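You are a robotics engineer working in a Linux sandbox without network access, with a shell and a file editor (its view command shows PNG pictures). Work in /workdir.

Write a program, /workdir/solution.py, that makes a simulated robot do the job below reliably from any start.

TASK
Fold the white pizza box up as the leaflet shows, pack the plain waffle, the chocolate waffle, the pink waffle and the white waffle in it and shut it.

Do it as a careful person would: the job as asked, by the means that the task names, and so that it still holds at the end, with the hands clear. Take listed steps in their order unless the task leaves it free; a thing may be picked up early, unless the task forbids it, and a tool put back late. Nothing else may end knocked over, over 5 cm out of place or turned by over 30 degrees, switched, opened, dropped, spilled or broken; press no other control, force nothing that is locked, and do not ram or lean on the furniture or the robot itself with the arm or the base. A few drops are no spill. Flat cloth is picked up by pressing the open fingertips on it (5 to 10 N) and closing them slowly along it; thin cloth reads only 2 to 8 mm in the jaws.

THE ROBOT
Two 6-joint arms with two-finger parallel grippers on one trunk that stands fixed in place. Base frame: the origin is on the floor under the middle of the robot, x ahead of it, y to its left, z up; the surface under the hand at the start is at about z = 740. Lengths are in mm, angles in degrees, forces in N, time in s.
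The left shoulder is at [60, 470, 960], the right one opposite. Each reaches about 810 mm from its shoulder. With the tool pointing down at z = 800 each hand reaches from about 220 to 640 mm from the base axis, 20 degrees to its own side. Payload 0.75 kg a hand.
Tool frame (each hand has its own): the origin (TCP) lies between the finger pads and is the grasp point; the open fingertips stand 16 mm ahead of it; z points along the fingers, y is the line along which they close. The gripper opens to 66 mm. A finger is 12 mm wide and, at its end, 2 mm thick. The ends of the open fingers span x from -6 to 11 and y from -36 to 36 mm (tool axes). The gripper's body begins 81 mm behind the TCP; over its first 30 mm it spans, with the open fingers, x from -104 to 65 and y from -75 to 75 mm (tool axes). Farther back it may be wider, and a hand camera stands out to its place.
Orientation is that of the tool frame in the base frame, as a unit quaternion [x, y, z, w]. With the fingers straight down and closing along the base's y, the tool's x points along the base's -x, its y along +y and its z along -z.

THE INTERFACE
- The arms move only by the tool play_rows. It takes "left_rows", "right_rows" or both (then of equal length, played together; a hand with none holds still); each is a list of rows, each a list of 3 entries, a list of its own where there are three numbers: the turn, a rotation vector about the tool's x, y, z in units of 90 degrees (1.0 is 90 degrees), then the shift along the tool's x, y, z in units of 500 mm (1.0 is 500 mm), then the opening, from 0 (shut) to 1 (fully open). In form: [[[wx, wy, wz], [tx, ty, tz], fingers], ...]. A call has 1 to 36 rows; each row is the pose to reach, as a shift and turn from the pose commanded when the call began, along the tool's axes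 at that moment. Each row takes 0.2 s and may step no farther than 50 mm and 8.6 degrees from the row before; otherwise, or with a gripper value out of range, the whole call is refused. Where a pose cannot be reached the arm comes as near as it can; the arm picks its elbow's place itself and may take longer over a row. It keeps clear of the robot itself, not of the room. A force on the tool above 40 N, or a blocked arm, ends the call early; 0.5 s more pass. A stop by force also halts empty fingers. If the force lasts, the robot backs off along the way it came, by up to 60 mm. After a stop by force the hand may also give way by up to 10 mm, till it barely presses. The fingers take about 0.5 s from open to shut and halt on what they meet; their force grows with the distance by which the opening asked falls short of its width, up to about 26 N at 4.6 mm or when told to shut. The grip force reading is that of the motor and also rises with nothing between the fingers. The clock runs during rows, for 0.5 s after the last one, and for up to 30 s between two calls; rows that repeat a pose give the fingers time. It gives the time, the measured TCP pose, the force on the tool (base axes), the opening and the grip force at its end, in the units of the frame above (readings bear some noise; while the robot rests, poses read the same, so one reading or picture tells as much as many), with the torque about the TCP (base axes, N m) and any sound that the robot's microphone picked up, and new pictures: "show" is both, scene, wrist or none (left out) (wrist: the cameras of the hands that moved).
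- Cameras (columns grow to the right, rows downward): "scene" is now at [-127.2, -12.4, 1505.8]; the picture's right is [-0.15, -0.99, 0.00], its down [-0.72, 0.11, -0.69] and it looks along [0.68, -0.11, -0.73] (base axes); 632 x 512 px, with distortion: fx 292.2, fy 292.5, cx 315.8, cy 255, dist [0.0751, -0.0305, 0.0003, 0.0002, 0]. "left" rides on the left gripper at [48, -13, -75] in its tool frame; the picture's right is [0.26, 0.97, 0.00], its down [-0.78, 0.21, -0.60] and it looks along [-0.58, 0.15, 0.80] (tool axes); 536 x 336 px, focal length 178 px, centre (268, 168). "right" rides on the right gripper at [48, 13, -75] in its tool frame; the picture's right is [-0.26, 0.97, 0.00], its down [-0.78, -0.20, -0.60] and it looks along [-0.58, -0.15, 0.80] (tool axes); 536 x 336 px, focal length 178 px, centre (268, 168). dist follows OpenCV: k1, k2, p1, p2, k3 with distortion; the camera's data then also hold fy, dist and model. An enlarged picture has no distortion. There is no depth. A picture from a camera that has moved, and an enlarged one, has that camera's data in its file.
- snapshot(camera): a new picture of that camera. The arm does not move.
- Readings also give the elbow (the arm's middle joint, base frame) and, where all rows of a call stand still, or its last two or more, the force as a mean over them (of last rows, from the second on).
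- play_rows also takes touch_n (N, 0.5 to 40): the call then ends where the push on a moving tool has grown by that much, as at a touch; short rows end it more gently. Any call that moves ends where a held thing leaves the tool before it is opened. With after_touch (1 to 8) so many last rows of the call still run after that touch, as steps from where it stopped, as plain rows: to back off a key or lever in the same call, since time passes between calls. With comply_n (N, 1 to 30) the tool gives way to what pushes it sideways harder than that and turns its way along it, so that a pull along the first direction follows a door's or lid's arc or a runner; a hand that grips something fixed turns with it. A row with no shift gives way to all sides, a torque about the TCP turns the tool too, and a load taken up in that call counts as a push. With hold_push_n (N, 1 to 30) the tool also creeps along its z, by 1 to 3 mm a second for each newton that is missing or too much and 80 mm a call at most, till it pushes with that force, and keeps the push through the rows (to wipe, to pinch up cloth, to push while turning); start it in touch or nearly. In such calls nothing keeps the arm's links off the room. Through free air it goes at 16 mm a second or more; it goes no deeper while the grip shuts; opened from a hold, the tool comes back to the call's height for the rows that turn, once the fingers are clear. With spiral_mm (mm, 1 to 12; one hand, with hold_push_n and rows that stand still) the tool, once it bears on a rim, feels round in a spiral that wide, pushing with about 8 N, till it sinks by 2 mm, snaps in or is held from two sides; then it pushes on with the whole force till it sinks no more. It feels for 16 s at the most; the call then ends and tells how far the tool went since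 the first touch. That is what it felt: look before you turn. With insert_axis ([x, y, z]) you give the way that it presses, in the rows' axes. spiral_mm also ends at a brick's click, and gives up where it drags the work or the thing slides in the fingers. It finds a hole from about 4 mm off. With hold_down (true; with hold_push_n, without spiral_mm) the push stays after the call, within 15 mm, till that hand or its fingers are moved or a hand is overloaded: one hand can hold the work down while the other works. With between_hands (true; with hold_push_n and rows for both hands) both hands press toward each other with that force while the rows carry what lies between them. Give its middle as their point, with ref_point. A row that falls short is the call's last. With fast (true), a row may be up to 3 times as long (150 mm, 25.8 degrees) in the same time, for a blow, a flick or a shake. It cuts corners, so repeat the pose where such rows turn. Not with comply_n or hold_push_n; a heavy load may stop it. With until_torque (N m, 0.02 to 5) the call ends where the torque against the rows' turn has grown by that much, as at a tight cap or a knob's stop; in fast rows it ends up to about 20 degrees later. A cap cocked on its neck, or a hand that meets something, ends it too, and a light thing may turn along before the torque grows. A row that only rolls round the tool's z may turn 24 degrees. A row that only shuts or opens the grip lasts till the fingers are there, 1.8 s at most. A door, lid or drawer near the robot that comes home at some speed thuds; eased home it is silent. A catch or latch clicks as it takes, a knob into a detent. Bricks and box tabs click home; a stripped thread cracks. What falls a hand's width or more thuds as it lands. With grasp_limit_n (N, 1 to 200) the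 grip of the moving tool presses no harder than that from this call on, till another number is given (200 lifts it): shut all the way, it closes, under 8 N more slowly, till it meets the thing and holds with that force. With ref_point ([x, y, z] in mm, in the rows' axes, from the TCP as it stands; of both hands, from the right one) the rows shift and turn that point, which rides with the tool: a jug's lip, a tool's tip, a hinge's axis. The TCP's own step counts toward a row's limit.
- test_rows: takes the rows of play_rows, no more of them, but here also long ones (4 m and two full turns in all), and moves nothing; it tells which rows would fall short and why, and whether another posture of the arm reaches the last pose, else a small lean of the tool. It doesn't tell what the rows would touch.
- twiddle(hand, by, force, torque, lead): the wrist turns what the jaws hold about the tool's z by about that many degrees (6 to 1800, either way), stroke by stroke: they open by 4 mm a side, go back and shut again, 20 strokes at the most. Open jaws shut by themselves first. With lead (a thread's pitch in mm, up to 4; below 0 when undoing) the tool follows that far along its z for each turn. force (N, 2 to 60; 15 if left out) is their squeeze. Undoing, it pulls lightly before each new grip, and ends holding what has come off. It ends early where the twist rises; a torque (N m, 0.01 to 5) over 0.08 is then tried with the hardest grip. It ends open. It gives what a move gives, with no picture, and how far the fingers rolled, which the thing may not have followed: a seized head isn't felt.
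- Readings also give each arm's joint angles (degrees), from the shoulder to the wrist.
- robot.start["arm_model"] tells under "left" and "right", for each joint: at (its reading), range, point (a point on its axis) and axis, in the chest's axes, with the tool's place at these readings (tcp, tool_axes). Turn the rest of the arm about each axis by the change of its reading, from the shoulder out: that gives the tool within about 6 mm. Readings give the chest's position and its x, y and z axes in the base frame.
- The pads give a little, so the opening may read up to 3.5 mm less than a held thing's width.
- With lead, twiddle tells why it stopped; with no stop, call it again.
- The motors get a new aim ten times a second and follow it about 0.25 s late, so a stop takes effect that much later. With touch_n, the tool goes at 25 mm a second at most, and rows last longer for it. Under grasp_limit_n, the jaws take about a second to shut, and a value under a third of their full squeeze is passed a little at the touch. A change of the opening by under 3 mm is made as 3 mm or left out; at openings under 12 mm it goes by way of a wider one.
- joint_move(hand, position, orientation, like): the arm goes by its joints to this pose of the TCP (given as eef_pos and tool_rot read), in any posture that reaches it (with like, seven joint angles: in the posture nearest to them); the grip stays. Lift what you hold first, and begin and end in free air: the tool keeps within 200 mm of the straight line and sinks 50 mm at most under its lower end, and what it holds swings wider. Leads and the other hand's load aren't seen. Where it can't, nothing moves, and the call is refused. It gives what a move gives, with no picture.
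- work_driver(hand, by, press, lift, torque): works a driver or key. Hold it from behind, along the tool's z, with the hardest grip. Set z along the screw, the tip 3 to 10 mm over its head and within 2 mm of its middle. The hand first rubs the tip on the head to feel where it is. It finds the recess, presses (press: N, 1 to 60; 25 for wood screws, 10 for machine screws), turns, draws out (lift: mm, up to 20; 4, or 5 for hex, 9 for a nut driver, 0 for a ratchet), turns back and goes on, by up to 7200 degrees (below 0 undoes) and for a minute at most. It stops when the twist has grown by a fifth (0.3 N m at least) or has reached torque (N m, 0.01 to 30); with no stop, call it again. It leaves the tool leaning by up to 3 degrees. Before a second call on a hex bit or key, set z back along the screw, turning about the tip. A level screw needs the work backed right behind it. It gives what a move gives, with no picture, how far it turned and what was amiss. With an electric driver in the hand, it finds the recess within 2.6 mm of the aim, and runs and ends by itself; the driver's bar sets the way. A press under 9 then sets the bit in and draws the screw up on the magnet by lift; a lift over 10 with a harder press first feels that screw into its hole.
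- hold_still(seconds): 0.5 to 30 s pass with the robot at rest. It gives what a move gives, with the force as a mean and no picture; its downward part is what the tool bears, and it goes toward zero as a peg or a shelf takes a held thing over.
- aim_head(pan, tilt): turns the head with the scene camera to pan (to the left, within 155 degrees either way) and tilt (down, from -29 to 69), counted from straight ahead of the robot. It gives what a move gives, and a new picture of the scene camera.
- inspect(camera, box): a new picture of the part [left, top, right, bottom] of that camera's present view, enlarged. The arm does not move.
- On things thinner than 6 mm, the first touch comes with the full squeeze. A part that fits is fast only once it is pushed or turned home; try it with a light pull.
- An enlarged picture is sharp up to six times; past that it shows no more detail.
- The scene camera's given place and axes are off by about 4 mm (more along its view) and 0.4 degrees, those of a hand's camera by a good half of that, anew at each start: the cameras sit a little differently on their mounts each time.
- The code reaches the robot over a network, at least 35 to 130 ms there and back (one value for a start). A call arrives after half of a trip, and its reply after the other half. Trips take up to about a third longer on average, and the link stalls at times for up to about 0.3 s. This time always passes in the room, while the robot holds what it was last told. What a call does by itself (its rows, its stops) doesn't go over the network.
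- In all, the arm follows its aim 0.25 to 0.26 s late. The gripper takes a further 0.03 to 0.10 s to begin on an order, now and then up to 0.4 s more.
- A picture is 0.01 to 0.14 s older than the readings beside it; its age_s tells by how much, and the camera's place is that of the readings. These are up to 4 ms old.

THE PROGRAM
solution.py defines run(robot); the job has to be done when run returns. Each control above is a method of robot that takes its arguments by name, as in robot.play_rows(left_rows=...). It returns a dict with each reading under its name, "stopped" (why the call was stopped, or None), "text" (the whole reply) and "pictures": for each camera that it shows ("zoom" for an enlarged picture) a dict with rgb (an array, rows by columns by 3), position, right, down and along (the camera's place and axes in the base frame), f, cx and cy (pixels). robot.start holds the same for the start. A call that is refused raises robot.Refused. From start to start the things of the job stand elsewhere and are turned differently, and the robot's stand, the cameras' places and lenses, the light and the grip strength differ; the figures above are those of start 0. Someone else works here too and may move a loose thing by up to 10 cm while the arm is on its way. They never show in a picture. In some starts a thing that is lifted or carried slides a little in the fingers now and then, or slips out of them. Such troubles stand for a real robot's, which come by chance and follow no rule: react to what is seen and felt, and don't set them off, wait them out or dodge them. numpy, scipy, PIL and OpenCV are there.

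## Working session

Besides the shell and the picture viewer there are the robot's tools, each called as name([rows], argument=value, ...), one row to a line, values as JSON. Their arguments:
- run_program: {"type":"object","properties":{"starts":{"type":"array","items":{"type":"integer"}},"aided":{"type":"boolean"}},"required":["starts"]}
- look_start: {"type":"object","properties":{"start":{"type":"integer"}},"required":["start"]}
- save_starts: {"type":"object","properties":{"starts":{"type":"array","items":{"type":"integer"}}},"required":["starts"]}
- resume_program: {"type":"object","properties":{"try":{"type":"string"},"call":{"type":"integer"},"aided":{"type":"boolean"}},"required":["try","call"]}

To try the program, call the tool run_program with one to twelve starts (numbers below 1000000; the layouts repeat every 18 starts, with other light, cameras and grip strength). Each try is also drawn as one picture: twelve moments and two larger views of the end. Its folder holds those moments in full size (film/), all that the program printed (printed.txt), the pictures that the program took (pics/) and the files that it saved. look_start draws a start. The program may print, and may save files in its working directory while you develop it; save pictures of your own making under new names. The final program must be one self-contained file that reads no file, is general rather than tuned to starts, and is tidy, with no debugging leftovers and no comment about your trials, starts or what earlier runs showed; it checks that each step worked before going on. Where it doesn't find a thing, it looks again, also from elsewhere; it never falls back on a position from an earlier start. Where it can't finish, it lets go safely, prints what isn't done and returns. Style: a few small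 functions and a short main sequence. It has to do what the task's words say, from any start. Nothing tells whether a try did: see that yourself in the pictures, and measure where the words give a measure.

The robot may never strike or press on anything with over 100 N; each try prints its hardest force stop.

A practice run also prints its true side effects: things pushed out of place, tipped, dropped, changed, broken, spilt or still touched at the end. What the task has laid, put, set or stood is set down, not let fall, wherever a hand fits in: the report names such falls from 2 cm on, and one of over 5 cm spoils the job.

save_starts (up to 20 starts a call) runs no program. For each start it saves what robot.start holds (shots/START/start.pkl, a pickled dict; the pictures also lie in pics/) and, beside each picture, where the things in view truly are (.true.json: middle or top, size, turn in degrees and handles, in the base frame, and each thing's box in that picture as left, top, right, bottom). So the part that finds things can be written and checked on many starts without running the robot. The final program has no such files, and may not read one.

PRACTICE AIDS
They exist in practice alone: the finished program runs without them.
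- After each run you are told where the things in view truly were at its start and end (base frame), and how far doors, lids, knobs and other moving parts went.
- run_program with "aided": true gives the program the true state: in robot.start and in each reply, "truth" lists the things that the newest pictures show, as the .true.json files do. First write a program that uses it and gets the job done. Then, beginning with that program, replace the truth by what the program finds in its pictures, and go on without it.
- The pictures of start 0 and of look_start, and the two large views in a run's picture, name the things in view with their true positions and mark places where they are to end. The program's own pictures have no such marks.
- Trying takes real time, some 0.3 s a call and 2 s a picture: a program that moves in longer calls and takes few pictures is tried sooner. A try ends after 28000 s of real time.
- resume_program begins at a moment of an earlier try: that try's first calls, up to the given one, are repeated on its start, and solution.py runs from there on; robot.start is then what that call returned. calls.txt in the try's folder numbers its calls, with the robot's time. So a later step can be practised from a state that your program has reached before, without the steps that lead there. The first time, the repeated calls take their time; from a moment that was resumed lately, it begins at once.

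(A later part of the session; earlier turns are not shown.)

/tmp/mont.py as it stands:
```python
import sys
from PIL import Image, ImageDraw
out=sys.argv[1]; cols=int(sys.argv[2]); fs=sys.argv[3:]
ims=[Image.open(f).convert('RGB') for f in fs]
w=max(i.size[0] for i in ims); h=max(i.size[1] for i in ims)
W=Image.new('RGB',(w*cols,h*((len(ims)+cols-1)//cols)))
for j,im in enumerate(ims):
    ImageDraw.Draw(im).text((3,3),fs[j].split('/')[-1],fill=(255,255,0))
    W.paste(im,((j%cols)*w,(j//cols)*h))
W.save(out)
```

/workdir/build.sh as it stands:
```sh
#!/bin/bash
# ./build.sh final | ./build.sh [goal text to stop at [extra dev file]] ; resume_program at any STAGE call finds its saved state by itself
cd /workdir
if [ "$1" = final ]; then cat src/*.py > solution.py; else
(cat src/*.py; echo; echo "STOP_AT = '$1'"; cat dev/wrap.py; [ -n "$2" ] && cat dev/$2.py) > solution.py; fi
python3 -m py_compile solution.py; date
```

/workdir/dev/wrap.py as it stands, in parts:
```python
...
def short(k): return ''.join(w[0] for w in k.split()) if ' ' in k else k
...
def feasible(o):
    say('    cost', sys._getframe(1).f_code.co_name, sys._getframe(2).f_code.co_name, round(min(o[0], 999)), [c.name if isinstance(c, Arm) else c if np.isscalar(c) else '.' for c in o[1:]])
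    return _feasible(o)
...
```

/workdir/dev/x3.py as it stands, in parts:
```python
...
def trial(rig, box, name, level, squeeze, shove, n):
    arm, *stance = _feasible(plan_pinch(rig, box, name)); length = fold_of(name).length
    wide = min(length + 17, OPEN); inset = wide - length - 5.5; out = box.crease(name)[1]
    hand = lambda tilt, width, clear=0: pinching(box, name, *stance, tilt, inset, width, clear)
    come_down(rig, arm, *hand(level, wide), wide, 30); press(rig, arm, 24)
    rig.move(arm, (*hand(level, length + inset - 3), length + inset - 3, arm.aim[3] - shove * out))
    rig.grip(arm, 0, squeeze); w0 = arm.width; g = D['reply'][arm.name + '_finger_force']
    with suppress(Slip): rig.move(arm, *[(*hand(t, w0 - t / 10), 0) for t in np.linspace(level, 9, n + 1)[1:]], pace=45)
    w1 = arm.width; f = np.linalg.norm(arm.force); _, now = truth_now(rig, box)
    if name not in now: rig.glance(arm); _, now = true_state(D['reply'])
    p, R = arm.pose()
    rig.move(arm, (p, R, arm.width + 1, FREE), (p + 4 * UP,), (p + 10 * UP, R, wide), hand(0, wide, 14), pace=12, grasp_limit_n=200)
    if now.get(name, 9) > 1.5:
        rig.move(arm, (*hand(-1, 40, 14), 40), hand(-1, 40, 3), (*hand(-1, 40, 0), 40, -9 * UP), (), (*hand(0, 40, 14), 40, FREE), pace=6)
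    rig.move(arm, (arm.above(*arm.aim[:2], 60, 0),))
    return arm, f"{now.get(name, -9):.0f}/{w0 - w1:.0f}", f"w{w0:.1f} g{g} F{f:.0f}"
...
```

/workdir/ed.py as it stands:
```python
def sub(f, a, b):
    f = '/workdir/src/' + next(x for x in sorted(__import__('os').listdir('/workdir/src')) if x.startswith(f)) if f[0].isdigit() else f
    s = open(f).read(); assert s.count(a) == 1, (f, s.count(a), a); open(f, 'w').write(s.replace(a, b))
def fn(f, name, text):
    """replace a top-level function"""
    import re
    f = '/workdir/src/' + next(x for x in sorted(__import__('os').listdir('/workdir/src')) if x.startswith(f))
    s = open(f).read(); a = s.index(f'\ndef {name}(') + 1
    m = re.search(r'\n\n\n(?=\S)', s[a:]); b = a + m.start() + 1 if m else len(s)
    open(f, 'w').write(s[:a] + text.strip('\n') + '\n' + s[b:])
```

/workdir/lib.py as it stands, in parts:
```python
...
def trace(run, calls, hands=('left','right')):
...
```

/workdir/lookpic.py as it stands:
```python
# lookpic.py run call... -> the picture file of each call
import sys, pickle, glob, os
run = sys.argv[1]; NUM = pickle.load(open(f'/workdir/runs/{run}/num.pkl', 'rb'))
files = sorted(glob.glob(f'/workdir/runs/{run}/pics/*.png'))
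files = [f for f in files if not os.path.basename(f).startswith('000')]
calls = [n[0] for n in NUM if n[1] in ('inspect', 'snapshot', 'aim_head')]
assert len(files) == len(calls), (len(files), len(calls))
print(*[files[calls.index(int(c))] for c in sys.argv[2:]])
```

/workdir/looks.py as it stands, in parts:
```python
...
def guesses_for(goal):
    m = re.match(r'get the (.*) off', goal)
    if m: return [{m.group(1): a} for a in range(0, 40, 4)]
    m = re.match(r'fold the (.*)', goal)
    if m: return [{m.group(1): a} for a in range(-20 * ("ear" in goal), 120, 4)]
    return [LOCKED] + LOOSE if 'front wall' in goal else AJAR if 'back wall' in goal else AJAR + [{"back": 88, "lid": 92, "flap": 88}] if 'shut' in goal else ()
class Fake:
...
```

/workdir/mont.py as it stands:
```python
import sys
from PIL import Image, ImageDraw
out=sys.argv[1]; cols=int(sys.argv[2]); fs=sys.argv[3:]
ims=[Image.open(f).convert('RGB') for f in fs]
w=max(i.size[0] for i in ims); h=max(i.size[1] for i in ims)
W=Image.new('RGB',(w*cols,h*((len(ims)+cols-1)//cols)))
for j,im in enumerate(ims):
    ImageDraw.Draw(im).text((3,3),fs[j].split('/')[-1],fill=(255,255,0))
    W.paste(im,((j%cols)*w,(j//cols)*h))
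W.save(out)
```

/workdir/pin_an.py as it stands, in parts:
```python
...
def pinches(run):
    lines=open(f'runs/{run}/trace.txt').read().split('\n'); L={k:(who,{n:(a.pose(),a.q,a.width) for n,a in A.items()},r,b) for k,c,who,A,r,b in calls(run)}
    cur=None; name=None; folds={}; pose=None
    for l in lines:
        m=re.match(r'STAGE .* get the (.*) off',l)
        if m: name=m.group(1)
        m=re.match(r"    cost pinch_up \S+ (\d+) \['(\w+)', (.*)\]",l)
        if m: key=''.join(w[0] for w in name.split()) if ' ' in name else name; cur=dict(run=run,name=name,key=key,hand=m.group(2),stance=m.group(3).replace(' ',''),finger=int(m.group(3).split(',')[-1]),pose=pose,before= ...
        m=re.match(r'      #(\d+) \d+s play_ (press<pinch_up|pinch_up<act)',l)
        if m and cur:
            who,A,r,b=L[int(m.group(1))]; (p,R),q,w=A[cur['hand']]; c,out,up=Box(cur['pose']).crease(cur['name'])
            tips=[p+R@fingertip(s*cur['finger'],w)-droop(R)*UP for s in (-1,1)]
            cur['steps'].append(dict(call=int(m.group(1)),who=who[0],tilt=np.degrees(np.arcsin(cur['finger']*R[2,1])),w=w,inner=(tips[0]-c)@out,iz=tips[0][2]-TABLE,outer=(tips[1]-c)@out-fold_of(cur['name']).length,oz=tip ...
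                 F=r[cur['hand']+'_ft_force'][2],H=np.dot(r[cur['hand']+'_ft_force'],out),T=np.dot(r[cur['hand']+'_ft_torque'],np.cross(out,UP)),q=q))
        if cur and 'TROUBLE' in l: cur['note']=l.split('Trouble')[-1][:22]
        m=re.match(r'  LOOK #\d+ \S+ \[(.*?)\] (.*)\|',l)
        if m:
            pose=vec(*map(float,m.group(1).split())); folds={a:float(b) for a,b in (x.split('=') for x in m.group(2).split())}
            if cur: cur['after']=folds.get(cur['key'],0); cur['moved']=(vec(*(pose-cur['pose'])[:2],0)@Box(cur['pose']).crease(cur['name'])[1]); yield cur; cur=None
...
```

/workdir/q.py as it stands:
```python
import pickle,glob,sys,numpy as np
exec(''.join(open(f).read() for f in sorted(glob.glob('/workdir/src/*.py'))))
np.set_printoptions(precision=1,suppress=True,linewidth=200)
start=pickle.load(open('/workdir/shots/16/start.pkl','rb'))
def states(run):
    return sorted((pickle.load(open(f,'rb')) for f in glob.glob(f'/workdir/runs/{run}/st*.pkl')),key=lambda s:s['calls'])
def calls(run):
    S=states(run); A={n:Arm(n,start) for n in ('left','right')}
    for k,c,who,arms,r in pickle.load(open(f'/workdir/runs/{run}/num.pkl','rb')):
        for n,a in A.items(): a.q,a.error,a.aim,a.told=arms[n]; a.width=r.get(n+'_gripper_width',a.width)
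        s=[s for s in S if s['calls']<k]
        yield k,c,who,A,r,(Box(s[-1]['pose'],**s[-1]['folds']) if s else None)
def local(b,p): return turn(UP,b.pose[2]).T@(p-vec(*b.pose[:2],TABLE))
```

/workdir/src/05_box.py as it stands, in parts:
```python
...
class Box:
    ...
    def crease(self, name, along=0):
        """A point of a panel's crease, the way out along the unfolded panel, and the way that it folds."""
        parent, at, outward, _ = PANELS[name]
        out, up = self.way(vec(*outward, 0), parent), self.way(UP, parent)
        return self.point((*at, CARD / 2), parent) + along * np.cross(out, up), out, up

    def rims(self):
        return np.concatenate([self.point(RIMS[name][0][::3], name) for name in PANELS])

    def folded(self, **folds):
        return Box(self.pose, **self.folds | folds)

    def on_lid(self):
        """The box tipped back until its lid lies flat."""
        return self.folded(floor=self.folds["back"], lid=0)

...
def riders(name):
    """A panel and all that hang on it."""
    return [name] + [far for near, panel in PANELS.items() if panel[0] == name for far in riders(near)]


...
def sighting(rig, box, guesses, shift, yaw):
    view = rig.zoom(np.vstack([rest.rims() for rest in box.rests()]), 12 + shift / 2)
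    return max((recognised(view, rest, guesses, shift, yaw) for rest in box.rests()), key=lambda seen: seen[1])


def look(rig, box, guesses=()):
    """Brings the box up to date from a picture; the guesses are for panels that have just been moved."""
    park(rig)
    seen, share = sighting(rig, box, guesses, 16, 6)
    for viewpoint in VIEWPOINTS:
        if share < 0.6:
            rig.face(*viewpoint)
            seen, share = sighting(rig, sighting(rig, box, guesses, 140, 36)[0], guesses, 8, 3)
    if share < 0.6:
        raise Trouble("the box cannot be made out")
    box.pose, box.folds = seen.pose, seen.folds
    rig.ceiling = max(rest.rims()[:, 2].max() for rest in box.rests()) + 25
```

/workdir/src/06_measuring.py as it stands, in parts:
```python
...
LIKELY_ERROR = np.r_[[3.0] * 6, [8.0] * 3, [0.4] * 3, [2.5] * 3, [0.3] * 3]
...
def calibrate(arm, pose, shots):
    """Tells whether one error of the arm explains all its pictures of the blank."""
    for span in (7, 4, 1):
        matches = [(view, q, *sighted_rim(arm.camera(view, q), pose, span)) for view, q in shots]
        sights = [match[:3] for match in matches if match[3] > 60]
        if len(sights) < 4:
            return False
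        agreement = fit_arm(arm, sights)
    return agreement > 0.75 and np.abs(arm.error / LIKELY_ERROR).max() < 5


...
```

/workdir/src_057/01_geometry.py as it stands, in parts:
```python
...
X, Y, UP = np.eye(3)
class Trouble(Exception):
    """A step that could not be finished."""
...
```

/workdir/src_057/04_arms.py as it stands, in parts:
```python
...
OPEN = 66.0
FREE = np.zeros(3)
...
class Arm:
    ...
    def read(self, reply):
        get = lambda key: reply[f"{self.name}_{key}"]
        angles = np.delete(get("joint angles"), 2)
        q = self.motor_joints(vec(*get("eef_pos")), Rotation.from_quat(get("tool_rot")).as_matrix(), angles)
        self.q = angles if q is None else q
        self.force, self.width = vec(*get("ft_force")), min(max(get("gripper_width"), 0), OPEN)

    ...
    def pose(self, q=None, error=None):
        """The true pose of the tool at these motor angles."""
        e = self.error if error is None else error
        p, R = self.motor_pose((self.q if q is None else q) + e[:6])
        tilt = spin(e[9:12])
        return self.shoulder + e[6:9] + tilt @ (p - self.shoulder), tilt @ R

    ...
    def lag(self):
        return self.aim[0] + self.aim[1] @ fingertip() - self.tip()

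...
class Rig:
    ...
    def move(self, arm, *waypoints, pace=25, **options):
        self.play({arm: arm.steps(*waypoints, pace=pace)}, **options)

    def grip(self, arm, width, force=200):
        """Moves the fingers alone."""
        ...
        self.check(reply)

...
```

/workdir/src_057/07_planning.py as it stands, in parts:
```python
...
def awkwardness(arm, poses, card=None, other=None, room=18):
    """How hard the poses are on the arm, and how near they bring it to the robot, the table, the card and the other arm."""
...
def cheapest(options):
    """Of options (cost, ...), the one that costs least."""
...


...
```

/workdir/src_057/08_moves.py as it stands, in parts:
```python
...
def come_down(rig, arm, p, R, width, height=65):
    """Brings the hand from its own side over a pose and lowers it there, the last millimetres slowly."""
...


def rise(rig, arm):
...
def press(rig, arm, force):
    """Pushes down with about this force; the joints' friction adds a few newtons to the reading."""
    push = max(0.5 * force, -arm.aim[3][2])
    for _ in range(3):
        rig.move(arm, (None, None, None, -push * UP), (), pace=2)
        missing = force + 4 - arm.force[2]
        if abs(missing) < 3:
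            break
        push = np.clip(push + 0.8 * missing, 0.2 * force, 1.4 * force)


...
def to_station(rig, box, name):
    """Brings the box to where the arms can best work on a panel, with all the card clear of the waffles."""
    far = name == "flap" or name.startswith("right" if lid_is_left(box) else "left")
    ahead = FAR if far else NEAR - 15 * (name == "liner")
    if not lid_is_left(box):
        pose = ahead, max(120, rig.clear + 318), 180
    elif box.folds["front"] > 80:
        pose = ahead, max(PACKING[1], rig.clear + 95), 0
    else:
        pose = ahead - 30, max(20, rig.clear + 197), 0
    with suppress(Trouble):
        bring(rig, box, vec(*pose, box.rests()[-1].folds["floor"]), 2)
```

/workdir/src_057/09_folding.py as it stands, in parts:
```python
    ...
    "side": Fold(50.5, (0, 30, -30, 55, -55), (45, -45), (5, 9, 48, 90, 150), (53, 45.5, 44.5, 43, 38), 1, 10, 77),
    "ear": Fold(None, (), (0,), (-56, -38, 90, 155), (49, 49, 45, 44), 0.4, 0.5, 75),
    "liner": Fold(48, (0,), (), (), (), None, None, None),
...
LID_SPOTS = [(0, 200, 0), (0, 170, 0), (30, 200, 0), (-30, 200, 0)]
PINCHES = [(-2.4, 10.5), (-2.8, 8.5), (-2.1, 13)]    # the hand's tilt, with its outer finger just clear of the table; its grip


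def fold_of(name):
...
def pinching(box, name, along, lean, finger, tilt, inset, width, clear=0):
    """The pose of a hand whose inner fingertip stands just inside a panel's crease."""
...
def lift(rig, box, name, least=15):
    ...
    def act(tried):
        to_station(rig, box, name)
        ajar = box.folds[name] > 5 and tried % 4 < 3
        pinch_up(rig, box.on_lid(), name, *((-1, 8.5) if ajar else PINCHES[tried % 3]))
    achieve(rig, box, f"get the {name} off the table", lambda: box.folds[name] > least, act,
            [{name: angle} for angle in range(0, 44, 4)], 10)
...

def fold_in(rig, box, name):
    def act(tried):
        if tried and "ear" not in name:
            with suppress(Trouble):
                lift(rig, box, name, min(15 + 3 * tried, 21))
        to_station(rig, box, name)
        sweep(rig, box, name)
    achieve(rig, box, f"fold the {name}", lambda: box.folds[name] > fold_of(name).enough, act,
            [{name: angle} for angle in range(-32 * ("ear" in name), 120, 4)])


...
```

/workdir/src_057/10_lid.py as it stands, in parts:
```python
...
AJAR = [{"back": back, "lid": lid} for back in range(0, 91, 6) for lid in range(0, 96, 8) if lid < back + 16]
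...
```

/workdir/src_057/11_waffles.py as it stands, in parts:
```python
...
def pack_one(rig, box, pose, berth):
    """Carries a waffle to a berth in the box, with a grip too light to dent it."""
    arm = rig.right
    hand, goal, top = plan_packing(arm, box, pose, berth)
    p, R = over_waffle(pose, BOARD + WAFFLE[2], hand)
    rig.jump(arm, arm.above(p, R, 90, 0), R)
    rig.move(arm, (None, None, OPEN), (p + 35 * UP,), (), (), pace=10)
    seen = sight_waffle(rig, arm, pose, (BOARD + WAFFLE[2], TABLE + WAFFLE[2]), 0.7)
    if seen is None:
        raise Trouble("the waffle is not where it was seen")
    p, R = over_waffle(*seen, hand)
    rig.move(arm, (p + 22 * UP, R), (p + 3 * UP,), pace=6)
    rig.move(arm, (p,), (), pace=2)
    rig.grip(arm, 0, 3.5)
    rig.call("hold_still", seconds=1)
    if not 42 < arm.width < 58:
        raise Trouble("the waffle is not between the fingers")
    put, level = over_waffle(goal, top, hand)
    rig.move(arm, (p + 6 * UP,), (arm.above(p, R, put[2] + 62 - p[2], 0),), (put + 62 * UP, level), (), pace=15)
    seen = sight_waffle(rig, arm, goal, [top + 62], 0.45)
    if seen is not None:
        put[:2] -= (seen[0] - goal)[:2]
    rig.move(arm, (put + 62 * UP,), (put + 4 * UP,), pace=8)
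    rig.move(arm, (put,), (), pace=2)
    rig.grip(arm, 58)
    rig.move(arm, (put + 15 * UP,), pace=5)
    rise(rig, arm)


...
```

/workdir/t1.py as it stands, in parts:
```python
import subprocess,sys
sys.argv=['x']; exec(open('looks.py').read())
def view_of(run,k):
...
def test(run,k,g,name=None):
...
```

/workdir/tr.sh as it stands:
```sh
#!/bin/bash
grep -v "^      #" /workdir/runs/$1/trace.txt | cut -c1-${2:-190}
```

```bash
cd /workdir && cat > p2.py <<'E'
from ed import *
sub('06','return agreement > 0.75 and np.abs(arm.error / LIKELY_ERROR).max() < 5','return agreement > 0.75')
sub('09','(-56, -38, 90, 155)','(-70, -38, 90, 155)')
sub('09','''def fold_in(rig, box, name):
''','''def outcomes(name):
    """How a panel may stand after a sweep, which also bends back the ears that hang on it."""
    ears = riders(name)[1:]
    return [{name: angle} | dict.fromkeys(ears, -bent) for angle in range(-48 * ("ear" in name), 120, 4)
            for bent in range(0, 1 + 48 * bool(ears and angle > 50), 12)]


def fold_in(rig, box, name):
''')
sub('09','''act,
            [{name: angle} for angle in range(-32 * ("ear" in name), 120, 4)])''','act, outcomes(name))')
sub('looks.py','''return [{m.group(1): a} for a in range(-20 * ("ear" in goal), 120, 4)]''','return outcomes(m.group(1))')
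E
python3 p2.py; python3 -c "
exec(open('t1.py').read())
for k in (81,115,182,205): test('057_start13',k,outcomes('right side'),f'/tmp/o{k}.png')
for r in ('057_start0','057_start1','057_start2','057_start3','057_start4','057_start6','057_start7','057_start9','057_start15','057_start16'):
    goal=''
    for l in open(f'/workdir/runs/{r}/trace.txt'):
        m=re.match(r'STAGE \S+ call \d+ t=\d+ (.*)', l)
        if m: goal=m.group(1)
        if 'cost sweep' in l: sw=True
        m=re.match(r'  LOOK #(\d+) (\S+) \[.*?\] (.*)',l)
        if m and re.match('fold the .* side',goal):
            test(r,int(m.group(1)),outcomes(goal[9:])); print('      was',m.group(2),m.group(3)); goal=''
"
```

```text
057_start13 81 0.91 [466.2 111.1 138.8] rs=90 rfe=-24 rbe=-24 1.0s
057_start13 115 0.08 [450.1 107.  142.2] rs=53 rfe=10 1.0s
057_start13 182 0.87 [422.6 112.2 179.9] rs=94 rfe=-43 rbe=-41 1.0s
057_start13 205 0.87 [423.8 111.7 179.8] rs=94 rfe=-42 rbe=-41 1.0s
057_start0 83 0.91 [434.2 168.3 182.5] rs=88 rfe=-21 rbe=-24 1.0s
      was 0.91 rs=88 rfe=-21 rbe=-24 | off [-0.8  2.3  0.5] 
057_start1 96 0.91 [389.   44.8  23.4] rs=89 rfe=-17 rbe=-18 1.0s
      was 0.91 rs=89 rfe=-17 rbe=-18 | off [ 3.   3.8 -0.6] 
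057_start1 144 0.91 [412.8  24.5   1.5] rs=89 rfe=-17 rbe=-18 ls=87 lfe=-18 lbe=-18 1.2s
      was 0.85 rs=89 rfe=-17 rbe=-18 ls=56 lfe=-16 lbe=-3 | off [ 2.9  4.6 -0.5] 
057_start1 167 0.9 [412.8  25.4   1.6] rs=89 rfe=-17 rbe=-18 ls=87 lfe=-18 lbe=-18 1.1s
      was 0.90 rs=89 rfe=-17 rbe=-18 ls=87 lfe=-18 lbe=-18 | off [ 3.8  4.4 -0.4] 
057_start2 96 0.93 [430.3 110.6 167.5] rs=89 rfe=-24 rbe=-27 1.0s
      was 0.93 rs=89 rfe=-24 rbe=-27 | off [-5.7 -3.4  0.5] 
057_start2 144 0.89 [376.1 117.1 181.9] rs=89 rfe=-30 rbe=-27 ls=90 lfe=-21 lbe=-21 1.3s
      was 0.89 rs=89 rfe=-30 rbe=-27 ls=90 lfe=-21 lbe=-21 | off [-5.9 -2.9 -0.1] 
057_start3 83 0.94 [425.2 178.5 169.4] rs=88 rfe=-21 rbe=-22 0.9s
      was 0.94 rs=88 rfe=-21 rbe=-22 | off [ 0.2 -0.5  0.4] 
057_start3 144 0.89 [373.1 123.2 183.9] rs=88 rfe=-24 rbe=-23 ls=90 lfe=-22 lbe=-22 1.3s
      was 0.89 rs=88 rfe=-24 rbe=-23 ls=90 lfe=-22 lbe=-22 | off [ 0.1 -0.8 -0.1] 
057_start4 83 0.97 [393.6 134.3 176.3] ls=88 lfe=-13 lbe=-13 1.0s
      was 0.97 ls=88 lfe=-13 lbe=-13 | off [ 9.6 -2.7  0.3] 
057_start4 131 0.92 [436.8 120.5 178.7] rs=87 rfe=-17 rbe=-17 ls=88 lfe=-13 lbe=-13 1.3s
      was 0.93 rs=87 rfe=-17 rbe=-18 ls=88 lfe=-13 lbe=-13 | off [ 9.8 -3.5 -0.3] 
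057_start6 83 0.95 [448.4 118.7 163.1] rs=87 rfe=-15 rbe=-16 0.9s
      was 0.95 rs=87 rfe=-15 rbe=-16 | off [ 3.4 -7.3  0.1] 
057_start6 192 0.88 [381.6 114.9 180. ] rs=87 rfe=-19 rbe=-16 ls=89 lfe=-13 lbe=-14 1.3s
      was 0.88 rs=87 rfe=-19 rbe=-16 ls=89 lfe=-13 lbe=-14 | off [ 3.6 -7.1 -0. ] 
057_start7 109 0.94 [458.2  -5.2 345.4] ls=88 lfe=-20 lbe=-19 1.0s
      was 0.94 ls=88 lfe=-20 lbe=-19 | off [-2.8 -9.2 -0.6] 
057_start7 157 0.93 [348.6  20.2 361. ] rs=88 rfe=-13 rbe=-13 ls=88 lfe=-20 lbe=-22 1.2s
      was 0.93 rs=88 rfe=-13 rbe=-13 ls=88 lfe=-20 lbe=-22 | off [-3.4 -8.8  0. ] 
057_start9 96 0.88 [469.7  92.7 180.5] rs=89 rfe=-29 rbe=-24 1.0s
      was 0.88 rs=89 rfe=-29 rbe=-24 | off [ 5.7 -0.3 -0.5] 
057_start9 194 0.87 [376.9 117.3 182.1] rs=88 rfe=-29 rbe=-24 ls=88 lfe=-14 lbe=-14 1.3s
      was 0.87 rs=88 rfe=-29 rbe=-24 ls=88 lfe=-14 lbe=-14 | off [ 5.9 -0.7  0.1] 
057_start15 96 0.93 [449.9  12.2 338.4] ls=88 lfe=-22 lbe=-21 1.0s
      was 0.93 ls=88 lfe=-22 lbe=-21 | off [-0.1 -5.8  0.4] 
057_start16 96 0.93 [430.  101.7 176.6] rs=87 rfe=-18 rbe=-18 1.0s
      was 0.93 rs=87 rfe=-18 rbe=-18 | off [ 6.   0.6 -0.4] 
057_start16 144 0.93 [379.9 116.5 181.9] rs=87 rfe=-17 rbe=-18 ls=89 lfe=-15 lbe=-15 1.3s
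      was 0.93 rs=87 rfe=-17 rbe=-18 ls=89 lfe=-15 lbe=-15 | off [ 5.9  0.5 -0.1] 
```

```bash
cd /workdir && cat > p3.py <<'E'
from ed import *
sub('09','''PINCHES = [(-2.4, 10.5), (-2.8, 8.5), (-2.1, 13)]    # the hand's tilt, with its outer finger just clear of the table; its grip
''','''# the hand's tilt, with its outer finger just clear of the table; its grip; its push inward, which keeps that finger on the edge
PINCHES = [(-2.4, 15, 5), (-2.4, 17, 8), (-2.7, 13, 6)]
''')
fn('09','plan_pinch','''
def plan_pinch(rig, box, name, tried=0):
    """The cost, the arm and its stance for a pinch; after misses other places along the crease are preferred."""
    fold, card, wide = fold_of(name), box.rims(), min(fold_of(name).length + 17, OPEN)

    def cost(arm, along, lean, finger):
        poses = [(*pinching(box, name, along, lean, finger, tilt, 5, wide), wide) for tilt in (-3, 15, 30, 38, 46)]
        rank = (fold.grips.index(along) - tried // 2) % len(fold.grips)
        return abs(lean - (0, 10, -10, 0)[tried // 3]) + 3 * rank + awkwardness(arm, poses, card, room=25)
    return cheapest((cost(*choice), *choice) for choice in product(rig.arms, fold.grips, range(-30, 31, 5), (-1, 1)))
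''')
fn('09','pinch_up','''
def pinch_up(rig, box, name, tried):
    """One fingertip pins the card just inside a flat panel's crease, the other meets the panel's edge and takes it up."""
    arm, *stance = feasible(plan_pinch(rig, box, name, tried))
    level, squeeze, shove = PINCHES[tried % 3]
    if box.folds[name] > 5 and tried % 4 < 3:
        level = -1
    length, inward = fold_of(name).length, -shove * box.crease(name)[1]
    wide = min(length + 17, OPEN)
    inset = wide - length - 5.5
    hand = lambda tilt, width, clear=0: pinching(box, name, *stance, tilt, inset, width, clear)
    come_down(rig, arm, *hand(level, wide), wide)
    press(rig, arm, 24)
    down = arm.aim[3]
    rig.move(arm, (*hand(level, length + inset - 3), length + inset - 3, down + inward))
    rig.grip(arm, 0, squeeze)
    if arm.width < length - 2:
        raise Trouble("the finger has missed the edge")
    push = lambda tilt: down * np.interp(tilt, (25, 46), (1, 0.6)) + inward * np.interp(tilt, (8, 20), (1, 0))
    with suppress(Slip):
        rig.move(arm, *[(*hand(tilt, arm.width - tilt / 10), 0, push(tilt))
                        for tilt in np.r_[level + 2, level + 5, np.linspace(7, 46, 9)]], pace=45)
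    p, R = arm.pose()
    rig.move(arm, (p, R, arm.width + 1, FREE), (p + 4 * UP,), (p + 10 * UP, R, wide), hand(0, wide, 14), pace=12, grasp_limit_n=200)
    rise(rig, arm)
''')
sub('09','''        ajar = box.folds[name] > 5 and tried % 4 < 3
        pinch_up(rig, box.on_lid(), name, *((-1, 8.5) if ajar else PINCHES[tried % 3]))
''','''        pinch_up(rig, box.on_lid(), name, tried)
''')
sub('08','''        missing = force + 4 - arm.force[2]
''','''        if arm.lag()[2] > 12:
            raise Trouble("there is nothing under the fingers")
        missing = force + 4 - arm.force[2]
''')
sub('08','max(120, rig.clear + 318)','max(125, rig.clear + 328)')
E
git diff --stat 2>/dev/null; sed -n '/^def pinch_up/,/^def lift/p' src/09* | grep -n "length + inset - 3"; python3 p3.py; ./tr.sh 057_start16 170 | sed -n '/shut the lid/,$p'; ./tr.sh 057_start3 170 | sed -n '/pack all/,$p'
```

```text
10:    rig.move(arm, hand(level, length + inset - 3))
STAGE 1_0 call 589 t=1187 shut the lid
    cost easiest tuck_lid 0 [0, -1]
    cost easiest from_behind 0 [0, -90]
  LOOK #624 0.68 [367.2 -55.  359.3] front=86 ledge=80 liner=122 back=92 lid=78 flap=76 rs=93 rfe=78 rbe=85 rw=117 ls=90 lfe=78 lbe=83 lw=104 | off [6.2 6.  0.3] 
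STAGE 1_1 call 624 t=1253 shut the lid
    cost easiest tuck_lid 0 [0, -1]
    cost easiest from_behind 0 [0, -90]
  LOOK #659 0.80 [367.  -57.5 359.1] front=86 ledge=80 liner=121 back=92 lid=91 flap=90 rs=93 rfe=93 rbe=86 rw=113 ls=91 lfe=93 lbe=87 lw=119 | off [6.  4.5 0.1] 
END t=1319 calls=659 retries=['get right side off x2', 'pack all waffles x4', 'shut lid x2']
STAGE 1_0 call 521 t=1048 pack all the waffles
    cost easiest plan_packing 23 ['.', 0]
    sight (array([-6.,  1.,  2.]), np.float64(771.0))
    sight (array([-3.,  2.,  1.]), np.float64(827.5))
  LOOK #537 0.76 [370.6 -62.3 360.5] front=90 ledge=80 liner=119 back=29 flap=82 rs=91 rfe=80 rbe=86 rw=103 ls=88 lfe=81 lbe=87 lw=97 | off [0.6 0.7 0.5] flap=8
  WAFFLES [array([412., -26.,   0.]), array([ 520., -270.,   84.]), array([ 436., -264.,   88.]), array([ 350., -258.,   84.])]
STAGE 1_1 call 538 t=1081 pack all the waffles
    cost easiest plan_packing 0 ['.', 0]
    sight (array([-3.,  1., -2.]), np.float64(771.0))
  TROUBLE Trouble the waffle is not between the fingers @ next_one>pack_one
  LOOK #552 0.76 [370.6 -62.3 360.5] front=90 ledge=80 liner=119 back=29 flap=82 rs=90 rfe=80 rbe=86 rw=103 ls=88 lfe=82 lbe=88 lw=97 | off [0.6 0.7 0.5] flap=8
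  WAFFLES [array([412., -26.,   0.]), array([ 522., -270.,   84.]), array([ 436., -264.,   88.]), array([ 350., -258.,   84.])]
STAGE 1_2 call 553 t=1106 pack all the waffles
    cost easiest plan_packing 0 ['.', 0]
    sight (array([-4.,  1., -2.]), np.float64(771.0))
    sight (array([-1.,  1.,  0.]), np.float64(827.5))
  LOOK #569 0.75 [369.9 -61.4 360. ] front=90 ledge=80 liner=119 back=29 flap=83 rs=90 rfe=81 rbe=86 rw=103 ls=89 lfe=82 lbe=86 lw=97 | off [0.9 0.6 0. ] flap=9
  WAFFLES [array([412., -26.,   0.]), array([324., -24.,   0.]), array([ 436., -264.,   88.]), array([ 350., -258.,   84.])]
STAGE 1_3 call 570 t=1138 pack all the waffles
    cost easiest plan_packing 0 ['.', 0]
    sight (array([-3.,  0.,  0.]), np.float64(771.0))
    sight (array([-2.,  1.,  0.]), np.float64(827.5))
  LOOK #586 0.76 [369.9 -62.8 359.9] front=90 ledge=80 liner=119 back=29 flap=83 rs=91 rfe=81 rbe=86 rw=103 ls=88 lfe=85 lbe=86 lw=97 | off [ 0.9  1.2 -0.1] flap=9
  WAFFLES [array([412., -26.,   0.]), array([324., -24.,   0.]), array([410., -88.,   0.]), array([ 350., -258.,   84.])]
STAGE 1_4 call 587 t=1171 pack all the waffles
    cost easiest plan_packing 0 ['.', 0]
    sight (array([-1.,  0.,  0.]), np.float64(771.0))
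    sight (array([-1.,  1.,  0.]), np.float64(827.5))
  LOOK #603 0.80 [369.7 -64.3 360.1] front=89 ledge=80 liner=120 back=29 lid=-2 flap=74 rs=90 rfe=81 rbe=86 rw=103 ls=92 lfe=91 lbe=85 lw=97 | off [0.7 0.7 0.1] 
  WAFFLES [array([412., -28.,   0.]), array([324., -26.,   0.]), array([410., -90.,   0.]), array([324., -90.,   0.])]
STAGE 1_0 call 604 t=1202 shut the lid
    cost easiest tuck_lid 0 [0, -1]
    cost easiest from_behind 0 [0, -90]
  LOOK #639 0.84 [365.5 -71.3 359.6] front=91 ledge=80 liner=118 back=87 lid=94 flap=92 rs=93 rfe=81 rbe=80 rw=105 ls=91 lfe=82 lbe=83 lw=102 | off [ 0.5 -0.3 -0.4] 
END t=1267 calls=639 retries=['get left side off x2', 'pack all waffles x5']
```

```bash
cd /workdir && sed -n '/STAGE 1_1 call 538/,/STAGE 1_2 call 553/p' runs/057_start3/trace.txt | cut -c1-150; sed -n '/STAGE 1_0 call 589/,$p' runs/057_start16/trace.txt | cut -c1-150 | head -42;  python3 mont.py /tmp/n.png 2 $(python3 lookpic.py 057_start16 624 659)
```

```text
STAGE 1_1 call 538 t=1081 pack all the waffles
    cost easiest plan_packing 0 ['.', 0]
      #539 1086s joint pack_one<next_one R tip[ 518.7 -271.6  855.4] F[-7. -3.  0.] w57.5 
      #540 1089s play_ pack_one<next_one R tip[ 519.1 -269.8  794.4] F[1. 0. 2.] w65.5 
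      #541 1089s snaps sight_waffle<sight_waffle 
    sight (array([-3.,  1., -2.]), np.float64(771.0))
      #542 1091s play_ pack_one<next_one R tip[ 516.5 -269.6  761.9] F[ 1. -0.  2.] w65.5 
      #543 1092s play_ pack_one<next_one R tip[ 516.3 -269.5  759. ] F[-5. -2.  1.] w65.5 
      #544 1094s play_ pack_one<next_one R tip[ 517.1 -269.3  758.1] F[-0. -0.  2.] w46.6 
      #545 1096s hold_ pack_one<next_one 
  TROUBLE Trouble the waffle is not between the fingers @ next_one>pack_one
      #546 1097s play_ let_go<let_go R tip[ 517.3 -269.2  758.1] F[-3. -2.  1.] w41.6 
      #547 1099s play_ let_go<let_go R tip[ 517.3 -269.2  758.1] F[-2. -2.  1.] w55.6 
      #548 1100s play_ let_go<let_go R tip[ 517.4 -269.1  758.1] F[-3. -1.  0.] w65.5 
      #549 1101s play_ let_go<let_go R tip[ 517.1 -269.   789.7] F[ 1.  1. -4.] w65.5 
      #550 1104s play_ rise<let_go R tip[ 477.9 -299.6  925. ] F[ 7.  3. -0.] w65.5 
      #551 1106s joint park<let_go R tip[ 292.4 -399.   996.7] F[3. 1. 2.] w65.5 
      #552 1106s inspe sighting<sighting 
  LOOK #552 0.76 [370.6 -62.3 360.5] front=90 ledge=80 liner=119 back=29 flap=82 rs=90 rfe=80 rbe=86 rw=103 ls=88 lfe=82 lbe=88 lw=97 | off [0.6 0.7 0
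      #553 1106s inspe find_waffles<find_waffles 
  WAFFLES [array([412., -26.,   0.]), array([ 522., -270.,   84.]), array([ 436., -264.,   88.]), array([ 350., -258.,   84.])]
STAGE 1_2 call 553 t=1106 pack all the waffles
STAGE 1_0 call 589 t=1187 shut the lid
    cost easiest tuck_lid 0 [0, -1]
    cost easiest from_behind 0 [0, -90]
      #590 1193s joint come_down<tuck_lid R tip[ 337.5 -183.8  945.1] F[-4. -2.  0.] w57.8 
      #591 1196s play_ come_down<tuck_lid R tip[ 366.  -129.9  800.5] F[0. 1. 2.] w0.0 
      #592 1198s play_ come_down<tuck_lid R tip[ 369.3 -128.8  794.2] F[-1. -2.  2.] w0.0 
      #593 1199s play_ press<tuck_lid R tip[ 367.6 -129.7  792.1] F[2. 2. 3.] w0.0 
      #594 1200s play_ press<tuck_lid R tip[ 366.6 -130.5  791.6] F[3. 3. 9.] w0.0 
      #595 1202s joint come_down<tuck_lid L tip[331.3 287.4 948.4] F[ 2. -0.  2.] w32.3 
      #596 1205s play_ come_down<tuck_lid L tip[366.9 242.8 806. ] F[ 2. -1.  1.] w0.0 
      #597 1206s play_ come_down<tuck_lid L tip[368.5 241.4 799.1] F[-4.  0.  3.] w0.0 
      #598 1208s play_ tuck_lid<achieve L tip[368.5 191.8 798.4] F[-3.  1.  2.] w0.0 
      #599 1210s play_ carry<tuck_lid L tip[369.5 137.3 868.2] F[-0.  1. -4.] w0.0 
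      #600 1212s play_ carry<tuck_lid L tip[369.9  80.4 874.3] F[-4.  4.  1.] w0.0 
      #601 1214s play_ carry<tuck_lid L tip[370.8  44.9 856.3] F[-4.  5.  2.] w0.0 
      #602 1216s play_ carry<tuck_lid L tip[372.4  11.1 847.5] F[-4.  7.  2.] w0.0 
      #603 1217s play_ carry<tuck_lid L tip[373.7 -13.2 837.7] F[-4.  8.  4.] w0.0 
      #604 1219s play_ carry<tuck_lid L tip[373.6 -27.1 823.4] F[-3.  6.  5.] w0.0 
      #605 1220s play_ carry<tuck_lid L tip[373.5 -27.5 822.9] F[-3.  8.  6.] w0.0 
      #606 1223s play_ tuck_lid<achieve R tip[ 368.8 -110.7  866.3] F[-4. -3.  0.] w38.4 
      #607 1224s play_ carry<tuck_lid R tip[ 368.5 -109.   846.7] F[-2. -3.  3.] w38.4 
      #608 1226s play_ carry<tuck_lid R tip[ 369.4 -105.8  849.2] F[-2. -2. -3.] w38.8 
      #609 1230s play_ tuck_lid<achieve L tip[369.1  32.1 777.1] F[-4.  4.  2.] w0.0 
      #610 1231s play_ carry<tuck_lid L tip[368.1  28.7 777.8] F[-2.  5.  1.] w0.0 R tip[ 370.4 -101.1  841.4] F[-2. -3.  3.] w38.8 
      #611 1233s play_ carry<tuck_lid L tip[368.7  28.4 778.9] F[ 2.  1. -0.] w0.0 R tip[369.2 -92.5 838.2] F[-4. -6.  3.] w39.1 
      #612 1235s play_ carry<tuck_lid L tip[369.4  28.  780.4] F[ 1.  2. -4.] w0.0 R tip[367.7 -93.7 828.2] F[ 2. -2.  4.] w37.1 
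      #613 1236s play_ carry<tuck_lid L tip[369.3  28.3 780.7] F[ 5. -3. -5.] w0.0 R tip[367.5 -96.8 819.4] F[-1. -3.  4.] w37.1 
      #614 1237s play_ carry<tuck_lid L tip[367.   29.3 778.8] F[ 5. -3. -4.] w0.0 R tip[367.7 -98.1 811. ] F[ 1. -0.  4.] w36.0 
      #615 1239s play_ carry<tuck_lid L tip[370.2  39.  772.9] F[0. 0. 2.] w0.0 R tip[ 369.1 -114.9  806.7] F[-4. -3.  0.] w45.2 
      #616 1240s play_ carry<tuck_lid L tip[371.8  31.9 777.1] F[-3.  4.  3.] w0.0 R tip[ 369.5 -117.1  803.2] F[-4. -3.  2.] w48.3 
      #617 1242s play_ carry<tuck_lid L tip[368.5  32.  777.3] F[ 6. -4. -4.] w0.0 R tip[ 369.7 -120.2  787.5] F[-5. -4.  2.] w52.4 
      #618 1243s play_ carry<tuck_lid L tip[370.2  30.2 779.6] F[-1.  2. -2.] w0.0 R tip[ 369.8 -119.7  787. ] F[-4. -3.  2.] w52.4 
      #619 1244s play_ tuck_lid<achieve L tip[370.9  57.3 777.8] F[ 4. -4. -5.] w0.0 
      #620 1247s play_ rise<tuck_lid L tip[348.6 101.3 930.4] F[ 4. -3. -2.] w0.0 
      #621 1250s play_ rise<tuck_lid R tip[ 346.4 -162.   926.4] F[ 4.  4. -1.] w52.4 
      #622 1252s joint park<look L tip[292.6 397.9 996.5] F[ 4. -1.  1.] w0.0 
      #623 1253s joint park<look R tip[ 293.  -398.   996.3] F[3. 2. 1.] w52.4 
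      #624 1253s inspe sighting<sighting 
  LOOK #624 0.68 [367.2 -55.  359.3] front=86 ledge=80 liner=122 back=92 lid=78 flap=76 rs=93 rfe=78 rbe=85 rw=117 ls=90 lfe=78 lbe=83 lw=104 | off [6
STAGE 1_1 call 624 t=1253 shut the lid
    cost easiest tuck_lid 0 [0, -1]
    cost easiest from_behind 0 [0, -90]
```

View /tmp/n.png

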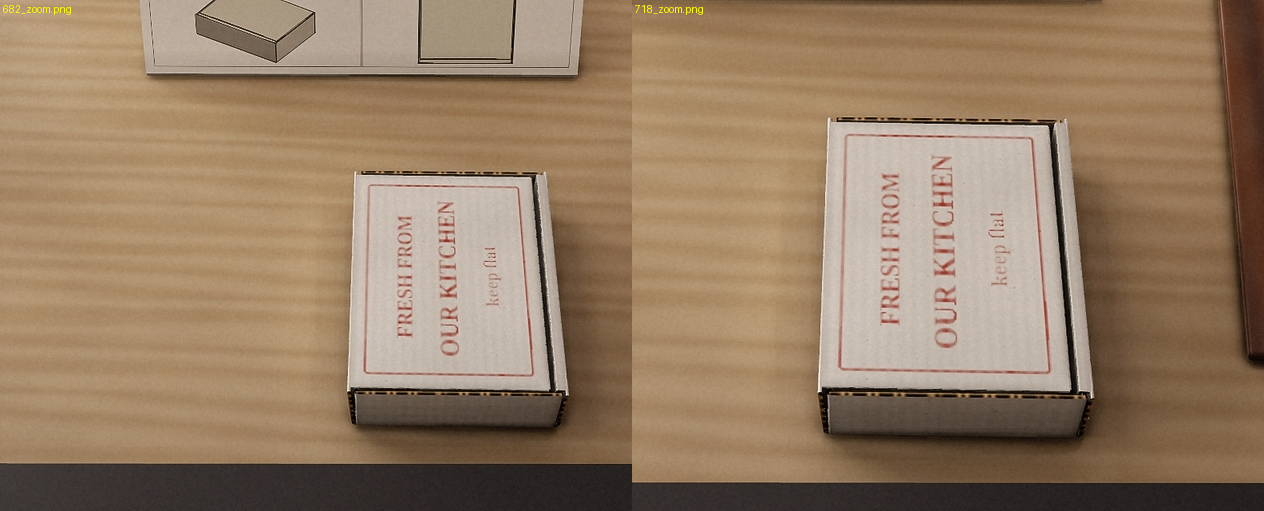

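```bash
cd /workdir && python3 - <<'E'
from q import *
for s in (0,1,3,4,7,16):
    out=[]; prev=None
    for k,c,who,A,r,b in calls(f'057_start{s}'):
        if who[:1]==['pack_one'] and r.get('right_gripper_width',99)<55 and c!='joint_move': out.append(f"{'|' if prev!=k-1 and prev!=k-2 else ''}{r['right_gripper_width']}/{r['right_finger_force']}"); prev=k
    print(s,*out)
E
python3 -c "
exec(open('t1.py').read())
_s=scan_folds
def scan_folds(v,b,g,i=0):
    r=_s(v,b,g,i); print('   ',{short(k):round(x) for k,x in r.items()},end=''); return r
_f=fit_box
def fit_box(v,b,n,r):
    x=_f(v,b,n,r); print(' fit',b.pose,x[0].pose,round(x[1],2)); return x
test('057_start16',624,AJAR+[{'back':88,'lid':92,'flap':88}],'/tmp/o.png')
"
```

```text
0 |44.5/5.7 44.6/4.5 44.6/3.8 44.6/3.4 44.6/4.5 |46.3/2.7 46.3/2.5 46.3/2.5 46.3/2.4 46.3/2.8 |46.6/2.2 46.6/2.1 46.6/1.9 46.6/2.6 46.6/2.9 |45.7/9.7 45.5/3.3 45.5/3.2 45.5/3.5 45.5/3.5
1 |45.6/8.2 43.5/5.2 43.4/4.8 43.4/5.0 43.5/5.2 |45.5/6.9 44.8/3.7 44.7/3.7 44.7/3.1 44.8/3.8 |49.7/2.8 49.6/2.1 45.6/2.7 45.6/2.3 45.6/2.3 |48.0/6.4 45.9/4.3 45.1/3.5 45.5/4.5 45.4/3.5
3 |46.0/2.4 45.8/2.2 45.8/1.9 45.8/2.5 45.8/2.2 |46.6/2.5 41.6/1.6 |45.6/5.8 44.3/2.3 44.3/2.3 44.3/2.2 44.3/2.5 |46.8/5.8 45.6/2.5 45.6/2.8 45.6/2.3 45.6/2.3 |47.7/5.8 45.4/2.8 45.4/2.7 45.4/2.5 45.4/2.6
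4 |46.1/3.8 45.4/2.0 45.4/3.0 45.4/1.9 45.4/2.9 |46.7/2.3 43.5/4.9 43.5/4.7 43.2/4.3 43.2/4.2 |45.8/2.9 45.8/2.8 45.8/1.7 45.8/2.7 45.8/2.0 |46.7/2.1 43.5/4.3 43.5/4.3 43.5/4.5 43.5/4.3
7 |46.9/5.8 45.6/2.4 45.6/2.6 45.6/2.8 45.6/2.2 |46.6/2.5 43.2/4.0 43.2/4.0 43.2/4.0 43.2/4.5 |45.6/2.3 45.6/2.4 45.6/2.5 45.6/2.8 45.6/2.6 |46.6/1.9 42.8/4.3 42.8/4.4 42.8/4.6 42.8/4.1
16 |46.6/5.6 45.6/2.8 45.6/3.0 45.6/2.7 45.6/2.6 |46.9/2.5 46.6/1.8 46.6/2.8 46.6/2.3 46.6/2.2 |46.9/1.8 46.9/2.6 46.9/2.3 46.9/2.5 46.9/2.3 |46.9/2.6 46.9/2.2 43.9/4.7 43.9/4.7 43.9/3.5
 fit [365.  -52.1 359.8] [367.3 -54.4 359.5] 0.21
    {'back': 90, 'lid': 72}    {'front': 85}    {'liner': 123}    {'back': 93}    {'lid': 75}    {'flap': 78}    {'rs': 90}    {'rfe': 77}    {'rbe': 86}    {'rw': 117}    {'ls': 91}    {'lfe': 77}    {'lbe': 84}    {'lw': 103} fit [367.3 -54.4 359.5] [367.2 -55.  359.3] 0.68
 fit [353.  -68.1 358.3] [355.1 -66.8 359.3] 0.12
    {'floor': 32, 'back': 32}    {'back': 88, 'lid': 92, 'flap': 88}    {'floor': 32}    {'front': 85}    {'liner': 123}    {'back': 103}    {'lid': 107}    {'flap': 91}    {'rs': 99}    {'rfe': 77}    {'rbe': 95}    {'rw': 102}    {'ls': 94}    {'lfe': 80}    {'lbe': 90}    {'lw': 94} fit [355.1 -66.8 359.3] [355.3 -67.6 359.3] 0.24
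057_start16 624 0.68 [367.2 -55.  359.3] front=86 ledge=80 liner=122 back=92 lid=78 flap=76 rs=93 rfe=78 rbe=85 rw=117 ls=90 lfe=78 lbe=83 lw=104 4.6s
```

```bash
cd /workdir && cat > p4.py <<'E'
from ed import *
sub('05','''    seen, share = sighting(rig, box, guesses, 16, 6)
''','''    seen, share = sighting(rig, box, guesses, 16, 6)
    if share < 0.75:
        seen, share = max((seen, share), sighting(rig, seen, guesses, 8, 3), key=lambda seen: seen[1])
''')
sub('11','rig.grip(arm, 0, 3.5)','rig.grip(arm, 0, 3)')
sub('11','if not 42 < arm.width < 58','if not 36 < arm.width < 58')
E
python3 p4.py; python3 -c "
exec(open('t1.py').read())
v,b=view_of('057_start16',624); g=AJAR+[{'back':88,'lid':92,'flap':88}]
s,sh=sighting(Fake(v),b,g,16,6); s,sh=sighting(Fake(v),s,g,8,3); print(sh,s.pose,folded(s.folds))
"; cat dry2.py; (python3 dry2.py 16 > /tmp/a.txt 2>&1 & python3 dry2.py 7 > /tmp/b.txt 2>&1; wait); tail -n 5 /tmp/a.txt /tmp/b.txt | cut -c1-1500
```

```text
0.7882096069868996 [367.3 -56.1 359.3] front=87 ledge=80 liner=121 back=91 lid=92 flap=89 rs=94 rfe=94 rbe=86 rw=114 ls=90 lfe=94 lbe=87 lw=119
# planning dry run of src/: python3 dry2.py layout...
import pickle,sys,os,time,glob,json
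G={'__name__':'x'}; exec(''.join(open(f).read() for f in sorted(glob.glob('/workdir/src/*.py'))),G); globals().update({k:v for k,v in G.items() if k!='__name__'})
np.set_printoptions(precision=0,suppress=True,linewidth=200)
def land(arm,step):
    q=arm.joints(*step[:2],arm.q)
    if q is None: raise Trouble(f'dry: {arm.name} cannot reach {step[0].round()}')
    arm.q,arm.aim,arm.width,arm.force=q,step,(step[2] if step[2] else 8),-np.array(step[3])+[0,0,4]
def jump(self,arm,p,R):
    if arm.joints(p,R) is None: raise Trouble(f'dry jump: {arm.name} cannot reach {p.round()}')
    arm.q=arm.joints(p,R); land(arm,(p,R,arm.aim[2],FREE))
    if arm.q[4]<8: print('!!jump',arm.q.round(),end=' ')
def play(self,paths,**k):
    for arm,path in paths.items():
        for s in path:
            q=arm.q; land(arm,s)
            if abs(arm.q-q).max()>30 or arm.q[4]<8: print('!!wrist',sys._getframe(2).f_code.co_name,arm.name,s[0].round(),arm.q.round(),end=' '); break
def grip(self,arm,w,force=200): arm.width=w or (8 if force==200 else 48 if force<5 else 55); arm.aim=(*arm.aim[:2],w,arm.aim[3]); self.clicks+=2*(w==11)
Rig.jump,Rig.play,Rig.grip=jump,play,grip
Rig.call=lambda s,*a,**k:{}
G['look']=lambda rig,box,*a,**k:(park(rig),setattr(rig,'ceiling',max(r.rims()[:,2].max() for r in box.rests())+25))
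def feas(o):
    print(f"{round(min(o[0],999))}{''.join(c.name[0].upper() for c in o[1:] if isinstance(c,Arm))}",end=' ',flush=True); return feasible(o)
G['feasible']=feas
def after(name,result):
    f=G[name]
    def w(rig,box,*a):
        print(f"| {name[:3]} {''.join(w[0] for w in a[0].split()) if a and isinstance(a[0],str) else a[0] if name=='tow' else ''}",end=' '); r=f(rig,box,*a); result(box,*a); return r
    G[name]=w
after('pinch_up',lambda b,n,*l:B[0].folds.update({n:20})); after('sweep',lambda b,n:b.folds.update({n:71 if n=='flap' else 100 if 'wing' in n else 88}))
after('tow',lambda b,g:b.folds.update(floor=g[3])); after('roll_over',lambda *a:0); after('click_tabs',lambda b,a:b.folds.update(LOCKED)); after('swing_up',lambda b:b.folds.update(back=33)); after('tuck_lid',lambda b:b.folds.update(back=88,lid=92))
def put(b,pose,berth): pose[:2]=b.point((*berth,0))[:2]
after('pack_one',put)
G['sight_waffle']=lambda rig,arm,pose,tops,least:(pose.copy(),tops[0]); G['find_waffles']=lambda rig:W
def lg(rig): print('TROUBLE',sys.exc_info()[1]); raise SystemExit
G['let_go']=lg
def layout(i):
    T={t['name']:t for c in ('scene','left','right') for t in json.load(open(f'/workdir/shots/{i}/pics/000_{c}.true.json'))['things']}
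    b=T['white pizza box']; return vec(*b['centre'][:2],b['yaw']%360),[vec(*T[k+' waffle']['centre'][:2],T[k+' waffle']['yaw']%180) for k in KINDS]
class Rb: start=pickle.load(open('/workdir/shots/16/start.pkl','rb'))
if __name__=='__main__':
  for i in sys.argv[1:]:
    pose,W=layout(i); B=[Box(pose)]; G['set_up']=lambda rig:B[0]; t=time.time(); print('LAYOUT',i,pose)
    try: G['run'](Rb())
    except SystemExit: pass
    print('\n',round(time.time()-t),'s')
==> /tmp/a.txt <==
LAYOUT 16 [408. 100. 178.]
| pin ls 37L | swe ls 32L | tow [435. 125. 180.   0.] 9L | pin rs 0L | swe rs 24R | swe rfe 49L | swe rbe 24R | tow [385. 125. 180.   0.] 0L | swe lfe 25L | swe lbe 58R | tow [420. 125. 180.   0.] 0L | pin l 0L | rol  0L 14 | cli  41 | pin rw 1R | tow [385. 125. 180.   0.] 0L | pin lw 24R | pin f 7R | swi  0 0 | tow [435. 125. 180.  33.] 3L | swe rw 17L | tow [385. 125. 180.  33.] 0R | swe lw 25R | swe f 20R | tow [385. 125. 180.   0.] 0L | tow [345. 110. 270.   0.] 0L | tow [345.  70.   0.   0.] 3L | tow [370. -62.   0.   0.] 0R | pac  9 | pac  0 | pac  0 | pac  5 | tuc  0 0 
 49 s

==> /tmp/b.txt <==
LAYOUT 7 [455.  11. 344.]
| pin ls 26R | swe ls 14L | tow [355.  20.   0.   0.] 0L | pin rs 33L | swe rs 23L | swe rfe 27R | swe rbe 44L | tow [405.  20.   0.   0.] 2R | swe lfe 48R | swe lbe 51L | pin l 24R | rol  1R 14 | cli  42 | tow [435. -62.   0.   0.] 0R | pin lw 0L | tow [385. -62.   0.   0.] 0R | pin rw 6L | pin f 0L | swi  0 0 | tow [435. -62.   0.  33.] 9R | swe lw 24L | tow [385. -62.   0.  33.] 0L | swe rw 25L | swe f 22L | tow [370. -62.   0.   0.] 6R | pac  9 | pac  0 | pac  0 | pac  0 | tuc  0 0 
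 52 s
```

```bash
cd /workdir && ./build.sh && cp -r src src_059
```

```text
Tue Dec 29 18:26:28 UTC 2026
```

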